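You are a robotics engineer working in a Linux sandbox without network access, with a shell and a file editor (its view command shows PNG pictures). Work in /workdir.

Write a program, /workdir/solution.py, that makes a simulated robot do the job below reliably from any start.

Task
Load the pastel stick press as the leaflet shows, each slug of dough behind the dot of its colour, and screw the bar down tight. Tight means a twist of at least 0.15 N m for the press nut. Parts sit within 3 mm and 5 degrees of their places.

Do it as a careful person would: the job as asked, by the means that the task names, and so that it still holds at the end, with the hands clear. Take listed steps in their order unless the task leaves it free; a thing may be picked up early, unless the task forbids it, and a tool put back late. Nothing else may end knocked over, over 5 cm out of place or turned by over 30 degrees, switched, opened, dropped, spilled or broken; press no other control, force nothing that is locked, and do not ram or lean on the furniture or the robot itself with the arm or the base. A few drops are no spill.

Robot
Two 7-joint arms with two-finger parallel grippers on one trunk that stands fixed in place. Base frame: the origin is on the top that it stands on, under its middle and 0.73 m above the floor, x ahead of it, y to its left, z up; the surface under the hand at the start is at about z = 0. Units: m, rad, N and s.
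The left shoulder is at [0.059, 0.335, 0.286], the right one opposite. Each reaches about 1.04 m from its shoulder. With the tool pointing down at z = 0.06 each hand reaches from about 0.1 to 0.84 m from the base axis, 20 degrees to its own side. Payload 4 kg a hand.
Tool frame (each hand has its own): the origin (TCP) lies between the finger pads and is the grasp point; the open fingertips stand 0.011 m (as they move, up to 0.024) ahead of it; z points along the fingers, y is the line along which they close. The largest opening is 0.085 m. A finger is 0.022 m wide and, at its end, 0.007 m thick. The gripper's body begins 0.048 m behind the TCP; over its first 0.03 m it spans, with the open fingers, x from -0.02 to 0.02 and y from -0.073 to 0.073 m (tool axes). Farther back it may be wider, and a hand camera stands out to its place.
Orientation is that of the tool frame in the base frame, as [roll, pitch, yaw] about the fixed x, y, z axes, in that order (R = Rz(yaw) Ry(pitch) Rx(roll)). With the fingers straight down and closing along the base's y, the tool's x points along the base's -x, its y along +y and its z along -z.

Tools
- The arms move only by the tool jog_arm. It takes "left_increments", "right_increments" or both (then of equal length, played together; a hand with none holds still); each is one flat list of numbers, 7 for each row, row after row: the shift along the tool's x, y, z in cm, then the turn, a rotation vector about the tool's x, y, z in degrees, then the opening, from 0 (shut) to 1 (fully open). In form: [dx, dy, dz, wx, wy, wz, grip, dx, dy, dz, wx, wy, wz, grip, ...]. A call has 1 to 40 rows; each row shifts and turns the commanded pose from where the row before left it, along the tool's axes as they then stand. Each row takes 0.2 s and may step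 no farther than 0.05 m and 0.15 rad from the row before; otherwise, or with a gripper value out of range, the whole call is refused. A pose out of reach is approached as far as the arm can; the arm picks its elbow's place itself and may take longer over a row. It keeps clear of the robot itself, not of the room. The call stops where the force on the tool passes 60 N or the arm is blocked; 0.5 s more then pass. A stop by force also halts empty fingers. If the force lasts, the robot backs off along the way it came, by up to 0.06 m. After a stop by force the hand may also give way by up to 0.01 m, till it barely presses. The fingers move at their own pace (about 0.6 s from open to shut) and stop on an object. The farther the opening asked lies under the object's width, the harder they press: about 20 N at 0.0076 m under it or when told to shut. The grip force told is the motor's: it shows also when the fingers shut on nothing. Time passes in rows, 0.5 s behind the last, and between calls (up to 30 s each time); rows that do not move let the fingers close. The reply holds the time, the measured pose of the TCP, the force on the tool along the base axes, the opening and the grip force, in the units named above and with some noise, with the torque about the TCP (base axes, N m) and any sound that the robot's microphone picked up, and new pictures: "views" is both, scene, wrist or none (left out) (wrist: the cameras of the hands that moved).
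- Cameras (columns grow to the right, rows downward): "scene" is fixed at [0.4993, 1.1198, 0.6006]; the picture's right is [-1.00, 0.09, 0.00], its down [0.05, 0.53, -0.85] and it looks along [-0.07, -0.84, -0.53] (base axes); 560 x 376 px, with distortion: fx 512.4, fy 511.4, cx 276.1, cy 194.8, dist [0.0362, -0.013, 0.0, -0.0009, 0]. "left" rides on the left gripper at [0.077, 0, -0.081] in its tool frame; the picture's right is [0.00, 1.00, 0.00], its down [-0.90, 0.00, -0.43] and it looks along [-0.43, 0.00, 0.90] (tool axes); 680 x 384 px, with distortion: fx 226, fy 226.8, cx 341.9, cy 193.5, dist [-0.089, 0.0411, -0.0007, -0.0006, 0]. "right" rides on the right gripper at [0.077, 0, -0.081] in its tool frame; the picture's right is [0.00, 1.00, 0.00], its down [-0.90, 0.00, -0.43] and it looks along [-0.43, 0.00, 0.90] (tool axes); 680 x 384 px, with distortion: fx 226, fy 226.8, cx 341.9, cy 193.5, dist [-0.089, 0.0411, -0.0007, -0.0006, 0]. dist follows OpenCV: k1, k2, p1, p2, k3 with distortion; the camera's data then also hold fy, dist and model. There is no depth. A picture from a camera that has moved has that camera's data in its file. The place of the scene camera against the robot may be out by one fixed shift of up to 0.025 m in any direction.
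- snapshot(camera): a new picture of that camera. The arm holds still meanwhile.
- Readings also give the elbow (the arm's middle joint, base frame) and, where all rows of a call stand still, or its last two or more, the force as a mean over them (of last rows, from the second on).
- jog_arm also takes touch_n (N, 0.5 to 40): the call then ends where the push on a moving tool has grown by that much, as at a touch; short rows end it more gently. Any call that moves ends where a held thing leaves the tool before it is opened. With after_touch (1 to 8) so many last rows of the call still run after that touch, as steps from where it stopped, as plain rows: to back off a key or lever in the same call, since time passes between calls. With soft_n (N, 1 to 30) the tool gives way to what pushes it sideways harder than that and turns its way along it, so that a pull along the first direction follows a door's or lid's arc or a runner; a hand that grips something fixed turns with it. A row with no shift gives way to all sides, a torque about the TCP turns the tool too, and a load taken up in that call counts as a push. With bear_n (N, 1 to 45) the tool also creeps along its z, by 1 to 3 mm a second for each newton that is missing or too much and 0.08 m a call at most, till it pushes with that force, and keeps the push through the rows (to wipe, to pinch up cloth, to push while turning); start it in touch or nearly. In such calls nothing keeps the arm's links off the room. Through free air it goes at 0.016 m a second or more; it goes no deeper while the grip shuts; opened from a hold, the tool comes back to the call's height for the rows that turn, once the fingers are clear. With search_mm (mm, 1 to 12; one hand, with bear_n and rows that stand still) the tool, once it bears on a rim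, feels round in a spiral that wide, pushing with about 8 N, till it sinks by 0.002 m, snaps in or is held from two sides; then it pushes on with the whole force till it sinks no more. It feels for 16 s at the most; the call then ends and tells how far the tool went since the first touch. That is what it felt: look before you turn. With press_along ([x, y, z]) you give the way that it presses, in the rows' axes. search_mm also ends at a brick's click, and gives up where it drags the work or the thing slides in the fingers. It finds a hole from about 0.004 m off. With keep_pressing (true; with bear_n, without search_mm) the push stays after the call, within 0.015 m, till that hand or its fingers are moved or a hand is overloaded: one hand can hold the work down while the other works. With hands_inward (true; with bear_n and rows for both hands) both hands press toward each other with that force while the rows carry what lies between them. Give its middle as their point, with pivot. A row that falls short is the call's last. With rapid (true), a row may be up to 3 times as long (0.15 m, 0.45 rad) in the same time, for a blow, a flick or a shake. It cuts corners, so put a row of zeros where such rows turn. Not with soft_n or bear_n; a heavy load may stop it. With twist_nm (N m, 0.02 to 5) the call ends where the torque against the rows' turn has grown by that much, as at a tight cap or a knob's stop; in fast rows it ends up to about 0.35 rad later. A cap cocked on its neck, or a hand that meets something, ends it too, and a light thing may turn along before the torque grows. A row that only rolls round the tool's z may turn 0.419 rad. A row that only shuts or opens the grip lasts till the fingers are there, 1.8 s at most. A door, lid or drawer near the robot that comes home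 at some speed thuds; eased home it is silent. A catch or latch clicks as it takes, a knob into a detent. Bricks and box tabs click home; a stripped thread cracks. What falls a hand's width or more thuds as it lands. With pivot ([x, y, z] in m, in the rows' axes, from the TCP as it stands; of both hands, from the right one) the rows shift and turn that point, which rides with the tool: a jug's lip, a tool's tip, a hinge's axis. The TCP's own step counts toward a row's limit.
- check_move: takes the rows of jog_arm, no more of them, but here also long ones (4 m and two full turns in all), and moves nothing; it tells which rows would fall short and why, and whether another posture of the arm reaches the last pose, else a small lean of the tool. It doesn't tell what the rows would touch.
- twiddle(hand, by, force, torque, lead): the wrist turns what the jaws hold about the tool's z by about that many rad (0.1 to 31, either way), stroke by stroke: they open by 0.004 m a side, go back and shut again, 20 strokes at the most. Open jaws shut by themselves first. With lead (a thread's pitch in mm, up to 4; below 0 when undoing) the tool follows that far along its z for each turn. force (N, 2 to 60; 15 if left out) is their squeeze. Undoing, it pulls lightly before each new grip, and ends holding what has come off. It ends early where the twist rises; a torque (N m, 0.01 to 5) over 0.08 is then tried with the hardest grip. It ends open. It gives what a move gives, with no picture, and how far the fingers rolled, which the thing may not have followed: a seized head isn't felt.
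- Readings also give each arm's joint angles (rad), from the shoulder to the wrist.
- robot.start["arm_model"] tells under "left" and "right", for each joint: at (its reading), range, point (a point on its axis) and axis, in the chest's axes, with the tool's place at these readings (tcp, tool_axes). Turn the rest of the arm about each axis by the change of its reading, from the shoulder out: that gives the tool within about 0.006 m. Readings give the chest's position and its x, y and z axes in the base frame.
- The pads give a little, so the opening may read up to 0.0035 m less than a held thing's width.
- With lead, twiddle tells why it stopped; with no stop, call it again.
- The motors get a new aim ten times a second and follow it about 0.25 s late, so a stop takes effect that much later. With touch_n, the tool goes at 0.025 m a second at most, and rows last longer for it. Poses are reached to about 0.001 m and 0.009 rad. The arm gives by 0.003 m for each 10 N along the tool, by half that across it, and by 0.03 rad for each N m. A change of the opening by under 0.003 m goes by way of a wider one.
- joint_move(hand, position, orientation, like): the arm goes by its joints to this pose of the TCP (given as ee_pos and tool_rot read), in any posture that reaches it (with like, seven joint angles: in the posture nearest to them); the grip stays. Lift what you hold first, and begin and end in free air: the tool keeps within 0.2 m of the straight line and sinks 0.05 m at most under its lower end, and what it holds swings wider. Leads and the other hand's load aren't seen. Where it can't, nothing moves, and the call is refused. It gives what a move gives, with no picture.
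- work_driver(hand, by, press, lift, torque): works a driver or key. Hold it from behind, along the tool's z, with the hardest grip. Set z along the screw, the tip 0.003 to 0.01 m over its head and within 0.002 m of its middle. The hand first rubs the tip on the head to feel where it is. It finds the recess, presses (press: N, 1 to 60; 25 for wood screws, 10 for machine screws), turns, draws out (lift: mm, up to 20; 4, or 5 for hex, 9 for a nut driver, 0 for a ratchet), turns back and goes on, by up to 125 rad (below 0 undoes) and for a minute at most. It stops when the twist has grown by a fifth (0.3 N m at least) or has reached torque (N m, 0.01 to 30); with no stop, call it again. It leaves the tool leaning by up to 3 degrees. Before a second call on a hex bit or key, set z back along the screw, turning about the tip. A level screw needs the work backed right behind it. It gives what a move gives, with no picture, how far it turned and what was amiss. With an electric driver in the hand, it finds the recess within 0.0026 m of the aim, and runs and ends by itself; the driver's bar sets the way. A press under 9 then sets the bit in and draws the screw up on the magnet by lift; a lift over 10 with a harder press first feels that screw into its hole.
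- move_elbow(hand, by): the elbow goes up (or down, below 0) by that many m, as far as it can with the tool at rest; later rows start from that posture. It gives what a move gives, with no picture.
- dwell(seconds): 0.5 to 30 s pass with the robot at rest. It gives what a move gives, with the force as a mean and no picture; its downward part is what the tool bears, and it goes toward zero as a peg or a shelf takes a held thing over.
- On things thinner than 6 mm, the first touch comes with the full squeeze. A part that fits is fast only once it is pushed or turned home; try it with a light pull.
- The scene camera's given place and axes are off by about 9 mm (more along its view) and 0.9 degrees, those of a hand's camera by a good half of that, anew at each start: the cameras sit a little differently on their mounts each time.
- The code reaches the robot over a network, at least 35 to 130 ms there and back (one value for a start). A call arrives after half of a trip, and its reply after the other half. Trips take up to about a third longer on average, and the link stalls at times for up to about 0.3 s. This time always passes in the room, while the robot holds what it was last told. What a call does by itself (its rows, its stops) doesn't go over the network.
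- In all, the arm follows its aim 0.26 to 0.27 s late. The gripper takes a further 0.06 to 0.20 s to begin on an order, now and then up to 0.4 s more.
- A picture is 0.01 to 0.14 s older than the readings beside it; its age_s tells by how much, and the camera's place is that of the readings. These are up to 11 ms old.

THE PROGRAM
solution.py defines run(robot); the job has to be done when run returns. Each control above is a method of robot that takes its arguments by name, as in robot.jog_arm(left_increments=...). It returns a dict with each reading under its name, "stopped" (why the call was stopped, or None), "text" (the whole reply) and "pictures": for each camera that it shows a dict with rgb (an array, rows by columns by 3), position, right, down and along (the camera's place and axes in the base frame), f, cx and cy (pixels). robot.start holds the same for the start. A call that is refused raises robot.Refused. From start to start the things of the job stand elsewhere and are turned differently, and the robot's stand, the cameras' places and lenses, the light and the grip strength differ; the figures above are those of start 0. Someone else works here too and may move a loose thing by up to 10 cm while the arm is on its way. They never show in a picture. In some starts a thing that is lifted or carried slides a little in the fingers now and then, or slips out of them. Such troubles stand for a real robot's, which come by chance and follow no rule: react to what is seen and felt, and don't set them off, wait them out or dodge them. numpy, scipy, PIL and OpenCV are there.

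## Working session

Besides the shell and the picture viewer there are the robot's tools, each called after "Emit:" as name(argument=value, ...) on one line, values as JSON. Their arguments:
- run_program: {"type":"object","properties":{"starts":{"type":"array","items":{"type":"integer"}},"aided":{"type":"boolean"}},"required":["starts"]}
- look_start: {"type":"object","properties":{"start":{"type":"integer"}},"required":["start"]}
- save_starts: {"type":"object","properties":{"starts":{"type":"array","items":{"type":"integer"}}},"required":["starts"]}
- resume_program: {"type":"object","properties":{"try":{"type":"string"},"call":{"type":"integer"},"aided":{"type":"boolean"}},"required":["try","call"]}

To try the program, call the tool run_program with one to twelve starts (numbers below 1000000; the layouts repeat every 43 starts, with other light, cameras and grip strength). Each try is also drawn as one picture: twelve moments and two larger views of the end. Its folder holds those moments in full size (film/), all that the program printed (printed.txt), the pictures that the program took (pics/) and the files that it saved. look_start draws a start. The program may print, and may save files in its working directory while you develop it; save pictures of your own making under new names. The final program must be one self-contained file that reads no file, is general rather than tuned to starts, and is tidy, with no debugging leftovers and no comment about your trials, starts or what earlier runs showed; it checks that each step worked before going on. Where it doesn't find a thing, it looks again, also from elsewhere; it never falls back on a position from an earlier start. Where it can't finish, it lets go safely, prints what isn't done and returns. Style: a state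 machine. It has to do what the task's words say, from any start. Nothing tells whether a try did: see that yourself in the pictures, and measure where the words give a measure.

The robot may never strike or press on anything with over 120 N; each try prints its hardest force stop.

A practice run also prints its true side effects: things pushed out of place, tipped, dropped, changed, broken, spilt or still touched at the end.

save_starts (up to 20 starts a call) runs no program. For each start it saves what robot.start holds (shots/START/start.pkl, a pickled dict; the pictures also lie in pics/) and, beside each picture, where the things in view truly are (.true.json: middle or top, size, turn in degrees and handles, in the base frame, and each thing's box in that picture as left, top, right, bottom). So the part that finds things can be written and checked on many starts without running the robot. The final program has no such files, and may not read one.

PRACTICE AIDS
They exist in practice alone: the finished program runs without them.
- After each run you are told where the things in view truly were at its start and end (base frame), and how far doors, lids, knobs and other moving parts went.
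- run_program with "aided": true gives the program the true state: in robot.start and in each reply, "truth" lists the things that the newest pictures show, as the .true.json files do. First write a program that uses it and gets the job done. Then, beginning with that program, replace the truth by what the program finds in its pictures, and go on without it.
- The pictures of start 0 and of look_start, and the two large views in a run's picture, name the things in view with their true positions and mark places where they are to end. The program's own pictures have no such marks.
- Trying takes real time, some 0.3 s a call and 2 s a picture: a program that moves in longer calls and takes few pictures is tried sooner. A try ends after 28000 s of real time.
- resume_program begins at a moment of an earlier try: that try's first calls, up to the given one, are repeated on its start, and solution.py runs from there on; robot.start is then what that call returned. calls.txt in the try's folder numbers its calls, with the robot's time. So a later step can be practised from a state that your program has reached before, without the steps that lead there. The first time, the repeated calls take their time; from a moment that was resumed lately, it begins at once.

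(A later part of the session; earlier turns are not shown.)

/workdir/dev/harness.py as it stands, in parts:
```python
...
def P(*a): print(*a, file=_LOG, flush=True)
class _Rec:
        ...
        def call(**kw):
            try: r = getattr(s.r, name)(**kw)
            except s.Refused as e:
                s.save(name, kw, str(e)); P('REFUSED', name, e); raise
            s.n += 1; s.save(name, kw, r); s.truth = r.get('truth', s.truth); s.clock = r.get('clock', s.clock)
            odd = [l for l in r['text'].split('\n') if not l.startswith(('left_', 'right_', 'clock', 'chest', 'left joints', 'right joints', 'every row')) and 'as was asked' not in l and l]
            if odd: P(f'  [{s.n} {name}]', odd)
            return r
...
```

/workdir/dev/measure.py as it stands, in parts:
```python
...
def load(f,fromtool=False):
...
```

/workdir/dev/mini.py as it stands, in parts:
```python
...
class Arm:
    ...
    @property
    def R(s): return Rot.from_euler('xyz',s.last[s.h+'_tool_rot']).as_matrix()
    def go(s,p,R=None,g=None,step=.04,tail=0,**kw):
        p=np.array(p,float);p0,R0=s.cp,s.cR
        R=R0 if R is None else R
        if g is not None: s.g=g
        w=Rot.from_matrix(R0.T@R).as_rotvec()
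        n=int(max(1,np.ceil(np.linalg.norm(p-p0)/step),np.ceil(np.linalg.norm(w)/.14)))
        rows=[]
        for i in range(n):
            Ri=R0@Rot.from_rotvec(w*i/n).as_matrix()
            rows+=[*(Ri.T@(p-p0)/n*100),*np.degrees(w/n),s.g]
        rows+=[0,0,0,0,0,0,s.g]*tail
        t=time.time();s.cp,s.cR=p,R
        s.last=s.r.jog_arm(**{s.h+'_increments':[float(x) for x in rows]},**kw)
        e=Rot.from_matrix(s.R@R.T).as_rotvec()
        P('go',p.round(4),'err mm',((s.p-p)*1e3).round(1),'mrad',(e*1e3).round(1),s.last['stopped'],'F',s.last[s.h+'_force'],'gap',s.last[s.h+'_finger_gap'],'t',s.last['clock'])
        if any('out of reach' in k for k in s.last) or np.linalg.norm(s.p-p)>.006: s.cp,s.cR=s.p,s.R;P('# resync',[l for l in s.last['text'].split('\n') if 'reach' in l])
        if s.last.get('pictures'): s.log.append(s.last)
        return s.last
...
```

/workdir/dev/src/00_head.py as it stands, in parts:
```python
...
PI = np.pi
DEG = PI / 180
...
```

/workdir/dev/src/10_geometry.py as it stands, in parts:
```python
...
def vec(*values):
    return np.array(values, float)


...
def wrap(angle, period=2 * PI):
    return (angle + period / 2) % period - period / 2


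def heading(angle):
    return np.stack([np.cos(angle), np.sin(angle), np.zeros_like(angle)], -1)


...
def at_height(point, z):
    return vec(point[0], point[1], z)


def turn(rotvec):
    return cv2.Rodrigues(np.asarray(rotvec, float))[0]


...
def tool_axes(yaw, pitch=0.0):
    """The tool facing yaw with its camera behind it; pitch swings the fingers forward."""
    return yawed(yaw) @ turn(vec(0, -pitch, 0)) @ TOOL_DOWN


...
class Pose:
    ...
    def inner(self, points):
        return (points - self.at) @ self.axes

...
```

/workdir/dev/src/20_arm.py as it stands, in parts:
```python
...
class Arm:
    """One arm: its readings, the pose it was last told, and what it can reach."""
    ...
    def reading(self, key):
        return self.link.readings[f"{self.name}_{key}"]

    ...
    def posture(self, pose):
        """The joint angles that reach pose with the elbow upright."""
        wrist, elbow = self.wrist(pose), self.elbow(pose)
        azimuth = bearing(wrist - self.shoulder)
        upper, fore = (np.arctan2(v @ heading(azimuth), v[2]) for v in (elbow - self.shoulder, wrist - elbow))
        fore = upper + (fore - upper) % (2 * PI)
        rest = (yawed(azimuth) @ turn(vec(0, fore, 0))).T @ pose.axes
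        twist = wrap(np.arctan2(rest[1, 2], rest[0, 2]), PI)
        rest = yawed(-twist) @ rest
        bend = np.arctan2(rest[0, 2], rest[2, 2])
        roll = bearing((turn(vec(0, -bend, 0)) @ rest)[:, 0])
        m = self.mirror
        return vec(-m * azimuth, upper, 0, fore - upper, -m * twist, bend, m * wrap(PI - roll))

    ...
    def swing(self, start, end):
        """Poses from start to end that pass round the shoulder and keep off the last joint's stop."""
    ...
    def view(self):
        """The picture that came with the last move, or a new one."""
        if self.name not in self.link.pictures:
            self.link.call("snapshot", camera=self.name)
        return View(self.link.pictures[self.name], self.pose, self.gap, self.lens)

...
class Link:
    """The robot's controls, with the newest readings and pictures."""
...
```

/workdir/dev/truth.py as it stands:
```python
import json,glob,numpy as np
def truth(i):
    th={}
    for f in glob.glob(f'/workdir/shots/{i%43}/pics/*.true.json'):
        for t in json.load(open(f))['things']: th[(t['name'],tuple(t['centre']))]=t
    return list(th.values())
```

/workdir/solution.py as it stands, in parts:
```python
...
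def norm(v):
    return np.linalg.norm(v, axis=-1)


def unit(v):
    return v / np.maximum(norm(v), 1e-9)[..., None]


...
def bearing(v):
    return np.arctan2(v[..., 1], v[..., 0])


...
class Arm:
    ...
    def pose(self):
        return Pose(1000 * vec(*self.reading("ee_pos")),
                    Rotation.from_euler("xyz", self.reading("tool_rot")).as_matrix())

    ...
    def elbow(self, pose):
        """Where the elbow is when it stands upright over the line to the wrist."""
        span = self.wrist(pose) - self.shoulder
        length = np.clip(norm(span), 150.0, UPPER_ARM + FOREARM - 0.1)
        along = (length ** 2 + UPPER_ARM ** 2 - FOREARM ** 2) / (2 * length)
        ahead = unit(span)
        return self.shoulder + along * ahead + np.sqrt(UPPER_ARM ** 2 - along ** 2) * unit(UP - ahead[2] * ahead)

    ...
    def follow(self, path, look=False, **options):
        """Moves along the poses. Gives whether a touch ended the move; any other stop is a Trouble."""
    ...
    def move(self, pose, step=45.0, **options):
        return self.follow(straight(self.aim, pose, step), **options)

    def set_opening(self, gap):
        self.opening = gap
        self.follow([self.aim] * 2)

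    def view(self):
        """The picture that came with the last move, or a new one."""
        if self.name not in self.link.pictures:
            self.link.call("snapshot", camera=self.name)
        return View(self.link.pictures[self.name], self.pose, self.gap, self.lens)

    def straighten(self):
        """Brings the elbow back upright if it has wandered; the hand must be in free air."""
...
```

View /workdir/tmp/a.png

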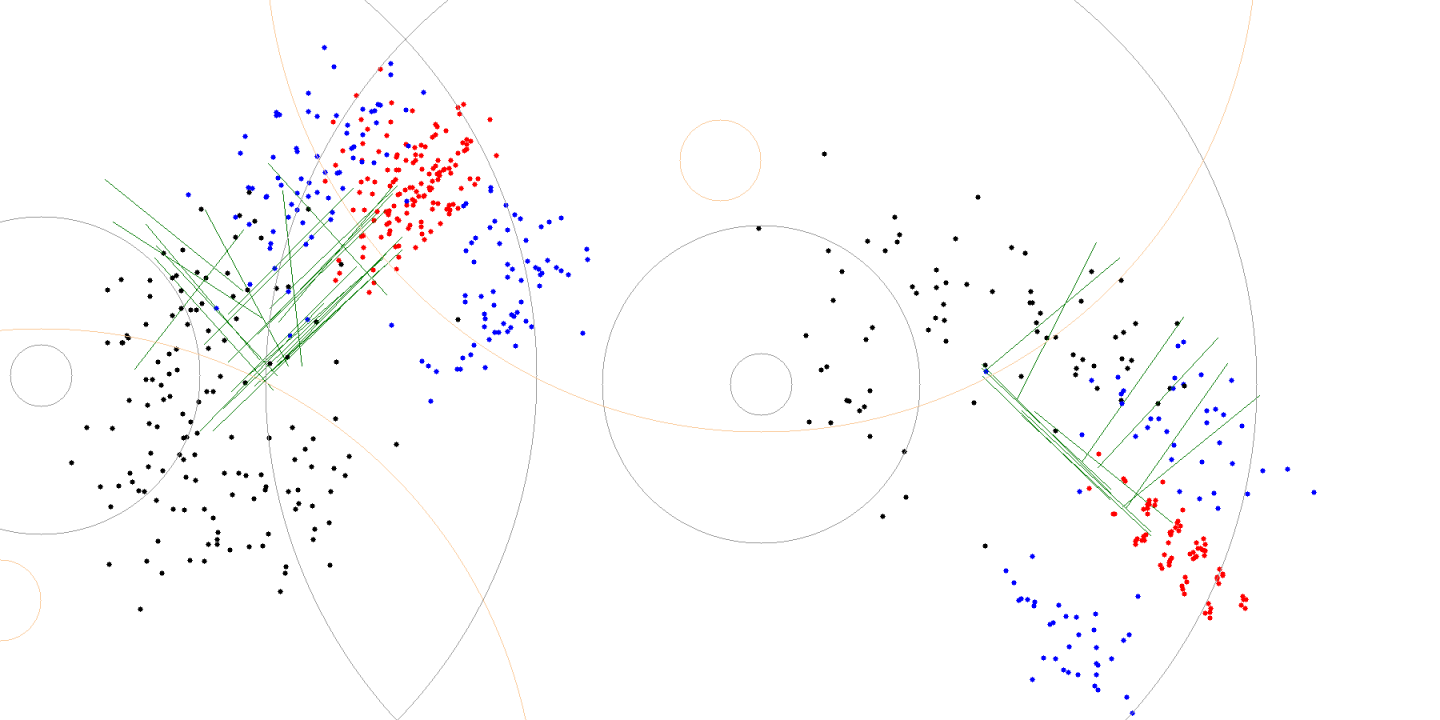

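```bash
cd /workdir; python3 - <<'E'
import re
s=open('dev/src/20_arm.py').read()
s=s.replace("bend, m * wrap(PI - roll))","bend, -m * wrap(roll))" if False else "bend, m * wrap(roll - PI))")
open('dev/src/20_arm.py','w').write(s)
E
cat > dev/src/15_camera.py <<'E'
# ---------------------------------------------------------------- the cameras

CAMERA_TILT = np.arcsin(0.43)
CAMERA_MOUNT = Pose(vec(77, 0, -81.2), np.array([[0, -np.cos(CAMERA_TILT), -np.sin(CAMERA_TILT)],
                                                 [1, 0, 0],
                                                 [0, -np.sin(CAMERA_TILT), np.cos(CAMERA_TILT)]]))


@dataclass(eq=False)
class Lens:
    """What is learnt about one camera: how it sits on its mount, and its colour cast."""
    error: np.ndarray = field(default_factory=lambda: np.zeros(9))   # shift, turn (mrad), f, cx, cy
    cast: np.ndarray = None


class View:
    """A picture and the place it was taken from."""

    def __init__(self, picture, lens, tool=None, gap=None):
        self.rgb, self.lens, self.tool, self.gap = picture["rgb"], lens, tool, gap
        self.focal = vec(picture["f"], picture.get("fy", picture["f"]))
        self.centre = vec(picture["cx"], picture["cy"])
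        self.distortion = vec(*picture.get("dist", np.zeros(5)))
        if tool is None:
            axes = np.array([picture["right"], picture["down"], picture["along"]]).T
            self.nominal = Pose(1000 * vec(*picture["position"]), axes)
        else:
            self.nominal = tool @ CAMERA_MOUNT

    @property
    def eye(self):
        return self.nominal @ Pose(self.lens.error[:3], turn(self.lens.error[3:6] / 1000))

    def pixels(self, points):
        """Where points show in the picture; far outside it if they lie behind the camera."""
        local = self.eye.inner(points)
        depth = np.maximum(local[..., 2], 1.0)
        x, y = np.clip(local[..., 0] / depth, -4, 4), np.clip(local[..., 1] / depth, -4, 4)
        k1, k2, p1, p2, k3 = self.distortion
        r = x * x + y * y
        scale = 1 + r * (k1 + r * (k2 + r * k3))
        scale = np.where(r > 1.5, np.maximum(scale, 0.9), scale)
        bent = np.stack([x * scale + 2 * p1 * x * y + p2 * (r + 2 * x * x),
                         y * scale + 2 * p2 * x * y + p1 * (r + 2 * y * y)], -1)
        return bent * (self.focal + self.lens.error[6]) + self.centre + self.lens.error[7:]

    def on_plane(self, pixels, z):
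        """The points at height z that show at these pixels."""
        bent = (np.asarray(pixels, float) - self.centre - self.lens.error[7:]) / (self.focal + self.lens.error[6])
        flat = cv2.undistortPoints(bent.reshape(-1, 1, 2), np.eye(3), self.distortion).reshape(-1, 2)
        eye = self.eye
        rays = np.c_[flat, np.ones(len(flat))] @ eye.axes.T
        return eye.at + rays * ((z - eye.at[2]) / np.minimum(rays[:, 2:], -1e-3))


def sample(image, pixels, outside=0.0):
    """The image's values at pixels of any shape."""
    shape = pixels.shape[:-1]
    flat = pixels.reshape(-1, 2).astype(np.float32)
    padded = np.zeros((-(-max(len(flat), 1) // 512) * 512, 2), np.float32)
    padded[:len(flat)] = flat
    values = cv2.remap(image, padded.reshape(-1, 512, 2), None, cv2.INTER_LINEAR, borderValue=(outside,) * 4)
    return values.reshape(len(padded), -1)[:len(flat)].reshape(shape + image.shape[2:])


E
cat > dev/lib.py <<'E'
import glob,pickle,sys,time,os
sys.path.insert(0,'/workdir/dev')
for _f in sorted(glob.glob('/workdir/dev/src/*.py')): exec(compile(open(_f).read(),_f,'exec'),globals())
from truth import truth
np.set_printoptions(suppress=True,linewidth=200,precision=2)
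def shot(i): return pickle.load(open(f'/workdir/shots/{i}/start.pkl','rb'))
def records(d):
    d=glob.glob(f'/workdir/runs/{d}')[0]
    for f in sorted(glob.glob(d+'/rec*.pkl'),key=lambda s:(len(s),s)):
        f=open(f,'rb')
        while True:
            try: yield pickle.load(f)
            except (EOFError,pickle.UnpicklingError): break
def decode(p): return dict(p,rgb=cv2.imdecode(p['rgb'],1)) if p['rgb'].ndim==1 else p
def tool_of(r,n): return Pose(1000*vec(*r[n+'_ee_pos']),Rotation.from_euler('xyz',r[n+'_tool_rot']).as_matrix())
def views_of(r,lenses):
    return [View(decode(p),lenses.setdefault(n,Lens()),*(() if n=='scene' else (tool_of(r,n),1000*r[n+'_finger_gap']))) for n,p in r['pictures'].items()]
def tile(ims,cols,out='/workdir/tmp/a.png',labels=None):
    ims=[np.ascontiguousarray((np.dstack([i]*3) if i.ndim==2 else i).clip(0,255).astype(np.uint8)) for i in ims]
    for i,l in zip(ims,labels or []): cv2.putText(i,str(l),(2,12),0,.42,(255,255,0),1)
    h=max(i.shape[0] for i in ims);w=max(i.shape[1] for i in ims)
    ims=[cv2.copyMakeBorder(i,0,h-i.shape[0]+2,0,w-i.shape[1]+2,0) for i in ims]
    while len(ims)%cols: ims.append(ims[0]*0)
    cv2.imwrite(out,np.vstack([np.hstack(ims[i:i+cols]) for i in range(0,len(ims),cols)])[...,::-1])
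E
python3 - <<'E'
import sys;sys.path.insert(0,'dev')
from lib import *
class R: pass
for i in (1,2):
    R.start=shot(i);L=Link(R)
    for n in('left','right'):
        a=Arm(L,n);print(a.posture(a.pose),a.reading('joint angles'))
        e=Pose(at_height(a.shoulder+heading(.5)*400,300),tool_axes(.5-330*DEG));s=Pose(at_height(a.shoulder+heading(-.5)*400,300),tool_axes(-.5-30*DEG))
        print(np.array([a.posture(p)[6] for p in a.swing(s,e)])[::4])
ims=[]
X,Y=np.meshgrid(np.arange(-400,1300,5.),np.arange(1100,-1100,-5.));G=np.dstack([X,Y,0*X])
for i in (0,1,2,3,7,16,18,24,36,39):
    s=shot(i);v=views_of(s,{})[0];im=sample(v.rgb,v.pixels(G))
    for n in('left','right'):
        p=s[n+'_ee_pos'];cv2.circle(im,(int((p[0]*1000+400)/5),int((1100-p[1]*1000)/5)),3,(255,0,0),-1)
    for y in(330,-330): cv2.circle(im,(92,int((1100-y)/5)),124,(255,255,0),1)
    ims.append(im)
tile(ims,5)
print(np.array([shot(i)['left_ee_pos']+shot(i)['right_ee_pos'] for i in range(20)]))
E
```

```text
[-0.33  0.23  0.    1.66 -0.    1.25 -2.81] [0.307, 0.279, 0.836, 1.684, -0.216, 1.276, -2.567]
[-2.46 -1.82 -1.17 -0.5   0.17  0.83  1.49  2.14]
[ 0.87  0.45  0.    1.39 -0.    1.3   2.27] [0.876, 0.447, 0.019, 1.393, -0.009, 1.302, 2.285]
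[ 2.46  1.82  1.17  0.5  -0.17 -0.83 -1.49 -2.14]
[ 0.68  0.81  0.    0.64 -0.    1.69  2.46] [0.677, 0.812, 0.0, 0.635, 0.0, 1.695, 2.464]
[-2.46 -1.82 -1.17 -0.5   0.17  0.83  1.49  2.14]
[-0.46  0.14  0.    1.67 -0.    1.33 -2.68] [0.075, 0.154, 0.637, 1.686, -0.094, 1.333, -2.564]
[ 2.46  1.82  1.17  0.5  -0.17 -0.83 -1.49 -2.14]
[[ 0.35  0.46  0.34  0.37  0.05  0.31]
 [ 0.43  0.46  0.29  0.37  0.04  0.27]
 [ 0.54 -0.06  0.3   0.39 -0.49  0.32]
 [ 0.45 -0.09  0.26  0.44 -0.52  0.29]
 [ 0.44  0.61  0.26  0.38  0.01  0.26]
 [ 0.37 -0.07  0.35  0.43 -0.61  0.25]
 [ 0.54 -0.05  0.31  0.4  -0.48  0.34]
 [ 0.39  0.53  0.31  0.37  0.05  0.31]
 [ 0.51  0.55  0.25  0.37  0.05  0.27]
 [ 0.44  0.54  0.35  0.45  0.08  0.3 ]
 [ 0.54 -0.03  0.3   0.42 -0.48  0.34]
 [ 0.49  0.57  0.26  0.37  0.07  0.29]
 [ 0.44  0.61  0.25  0.38  0.01  0.26]
 [ 0.44  0.61  0.3   0.37  0.07  0.28]
 [ 0.36  0.54  0.34  0.37  0.05  0.3 ]
 [ 0.37 -0.05  0.27  0.45 -0.47  0.32]
 [ 0.54 -0.03  0.31  0.44 -0.53  0.35]
 [ 0.37 -0.06  0.33  0.48 -0.5   0.25]
 [ 0.39  0.49  0.34  0.37  0.06  0.29]
 [ 0.47  0.59  0.3   0.38  0.03  0.34]]
```

View /workdir/tmp/a.png

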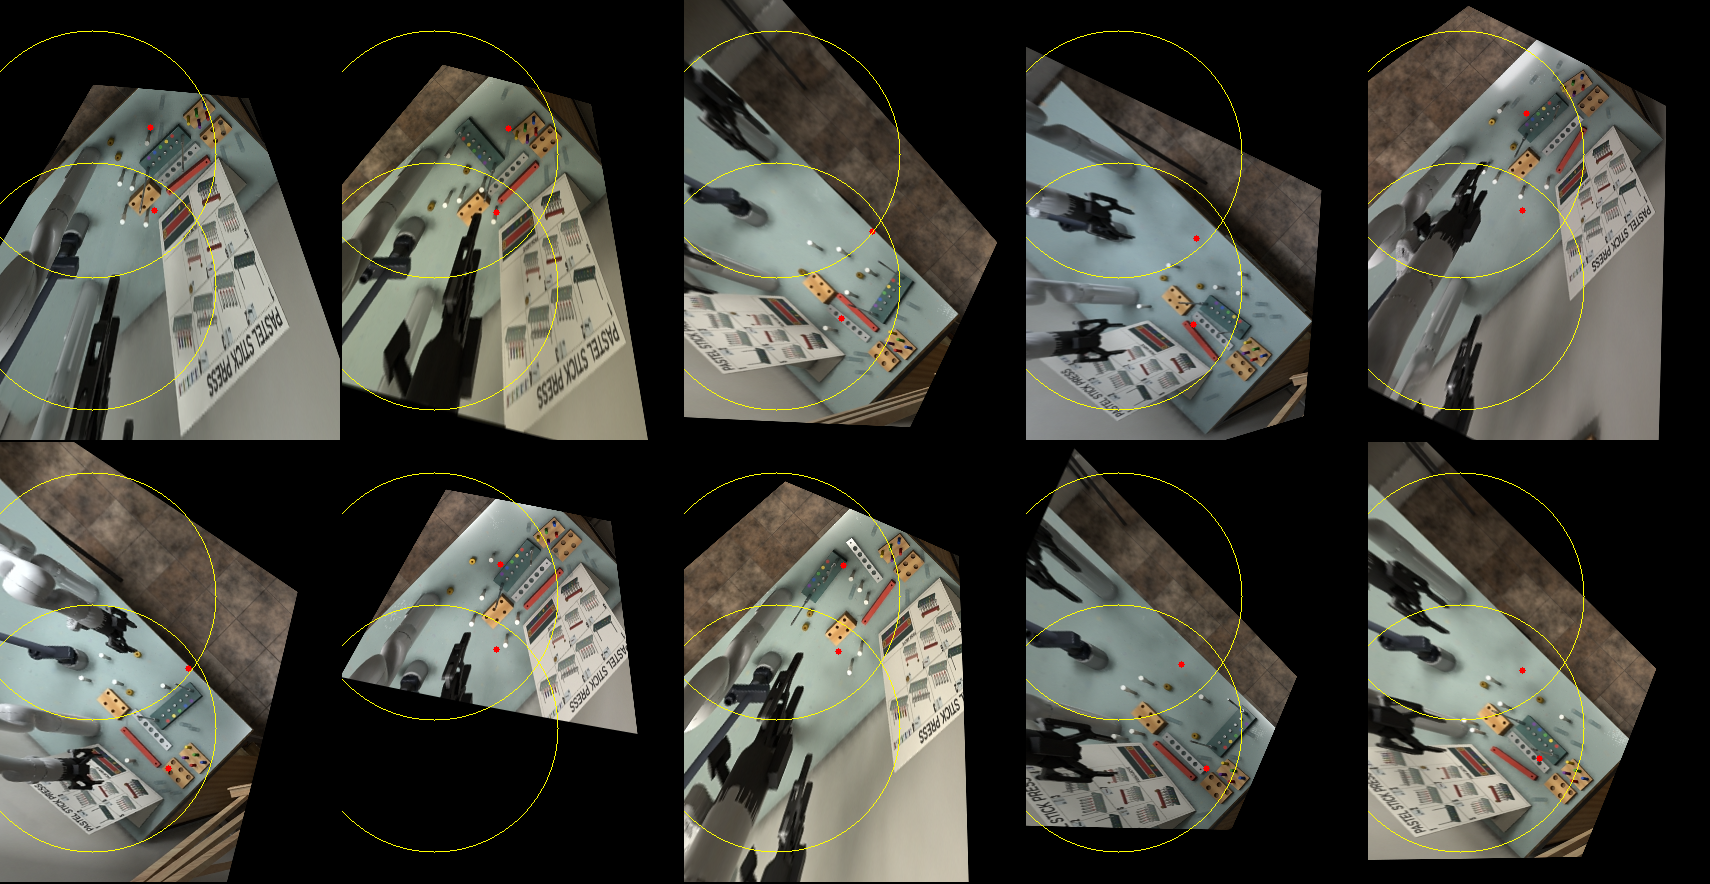

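```bash
cd /workdir; cat > tmp/exp.py <<'E'
def run(robot):
    rec=_Rec(robot);L=Link(rec);arms=[Arm(L,n) for n in('left','right')]
    T0=robot.start['truth'];B=1000*vec(*[t for t in T0 if 'base' in t['name']][0]['centre'])
    by=[t for t in T0 if 'base' in t['name']][0]['yaw']*DEG;posts=[B+k*112*heading(by) for k in(-1,1)]
    a,b=arms if B[1]>0 else arms[::-1];s=np.sign(B[1]);u=heading(s*PI/4)
    W=1000*np.mean([t['centre'] for t in T0 if 'slug' in t['name']],0)-u*190+heading(s*PI/4-PI/2)*60
    JM=int(B[0])%2
    for x in arms: x.move(Pose(at_height(x.aim.at,max(330,x.aim.at[2])),x.aim.axes))
    def polar(x,az,r,z,psi,pitch=0): return Pose(at_height(x.shoulder+heading(az)*r,z),tool_axes(az+psi*DEG,pitch*DEG))
    def go(x,p,look=False,jm=False):
        c=rec.clock;t=_time.time()
        try:
            if jm:
                L.call("joint_move", hand=x.name, position=list(p.at / 1000), like=list(x.posture(p)),orientation=list(Rotation.from_matrix(p.axes).as_euler("xyz")));x.aim=x.pose
                if look: x.view()
            else: x.follow(x.swing(x.aim,p)+[p]*look,look=look)
        except (Trouble,robot.Refused) as e: P(e)
        P('jm' if jm else 'jog',round(_time.time()-t,1),round(rec.clock-c,1),(x.pose.at-p.at).round(1),x.posture(x.aim).round(2),x.reading('joint angles'),'elbow',round(norm(1000*vec(*x.reading('elbow'))-x.elbow(x.aim))))
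        c=rec.clock;x.straighten()
        if rec.clock>c: P('  straightened',round(rec.clock-c,1),x.reading('joint angles'))
    def station(c,z,yaw,pitch=0):
        d=c-a.shoulder;az=bearing(d);psi=np.clip(wrap(yaw-az+PI),-150*DEG,150*DEG)-PI
        return polar(a,az,np.clip(norm(d[:2]),290,620 if z>250 else 660),z,psi/DEG,pitch)
    go(b,polar(b,s*45*DEG,250,400,-40 if s>0 else -320),True)
    plan=[station(W+heading(k*PI/4)*230,320,k*PI/4+PI+(-1)**k*.7) for k in range(8)]+[station(W+heading(k*PI/2+PI/4)*100,320,k*PI/2+PI/4) for k in range(4)]
    j=a.posture(a.aim)[6];plan.sort(key=lambda p:abs(a.posture(p)[6]-np.sign(j)*3))
    for p in plan: go(a,p,True,JM)
    P('# base views',rec.n)
    plan=[station(B+heading(by)*dx,175,by+k*PI/2+.3,pt) for k,(dx,pt) in enumerate([(-40,0),(0,0),(40,0),(0,0)])]
    j=a.posture(a.aim)[6];plan.sort(key=lambda p:abs(a.posture(p)[6]-np.sign(j)*3))
    go(a,Pose(at_height(plan[0].at,290),plan[0].axes))
    for p in plan: go(a,p,True,JM)
    P('# parts',rec.n)
    def truth(): return [(t['name'],1000*vec(*t['centre']),t['tilt'],t['yaw']) for t in rec.truth]
    def moved(ref,skip=None):
        T=truth()
        for n,c,tl,yw in T:
            if skip is not None and norm(c-skip)<3: continue
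            d=min(norm(c-c2) for n2,c2,_,_ in ref if n2==n)
            if d>4: P('# MOVED',rec.n,rec.clock,n,c,tl,round(d),'hand',a.pose.at.round());ref.append((n,c,tl,yw))
    ref=[(t['name'],1000*vec(*t['centre']),0,0) for t in T0];moved(ref)
    for name,c,_,_ in list(ref):
        r=norm((c-a.shoulder)[:2])
        if 'base' in name or not 280<r<680 or min(norm((c-p)[:2]) for p in posts)<85: continue
        if (c-W)@heading(s*PI/4-PI/2)>60: continue
        w,zg={'m':(23,60),'r':(22,50),'p':(15,52)}[name[0]]
        az=bearing(c-a.shoulder)
        R=max([tool_axes(az-k*DEG) for k in(60,120,180,240,300)],key=lambda R:min(min(norm((c+77*R[:,0]-p)[:2]) for p in posts),130)+np.random.rand()*10)
        try:
            go(a,Pose(at_height(c,215),R));a.opening=w+24;a.move(Pose(at_height(c,zg+45),R),look=True);moved(ref)
            c2=min((t[1] for t in truth() if t[0]==name),key=lambda x:norm(x-c))
            if norm(c2-c)>5: continue
            a.move(Pose(at_height(c,zg),R),look=True);moved(ref);a.set_opening(w-12)
            out=[]
            def note():
                t=min((t for t in truth() if t[0]==name),key=lambda t:norm(t[1]-a.pose.at));out.append((rec.n,*a.pose.inner(t[1]).round().astype(int).tolist(),t[2]));moved(ref,t[1])
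            try:
                note();a.move(Pose(at_height(c,215),R));note()
                go(a,Pose(at_height(B+unit(B-a.shoulder)*30,215),R),True);note()
                go(a,Pose(at_height(c,215),R));note()
                a.move(Pose(at_height(c,zg+15),R),look=True);note();a.move(Pose(at_height(c,zg),R),step=3,touch_n=4);note()
            finally: P('# carry',name,out,a.gap,a.reading('finger_force'))
        except Trouble as e: P('#',e);L.call('snapshot',camera='scene');moved(ref);a.view()
        a.set_opening(w+14);a.move(Pose(at_height(a.aim.at,215),a.aim.axes))
    P('# real',_time.time()-rec.t0)
E
cat dev/src/{00,10,15,20}*.py dev/harness.py tmp/exp.py > solution.py
```

```text
(no output)
```

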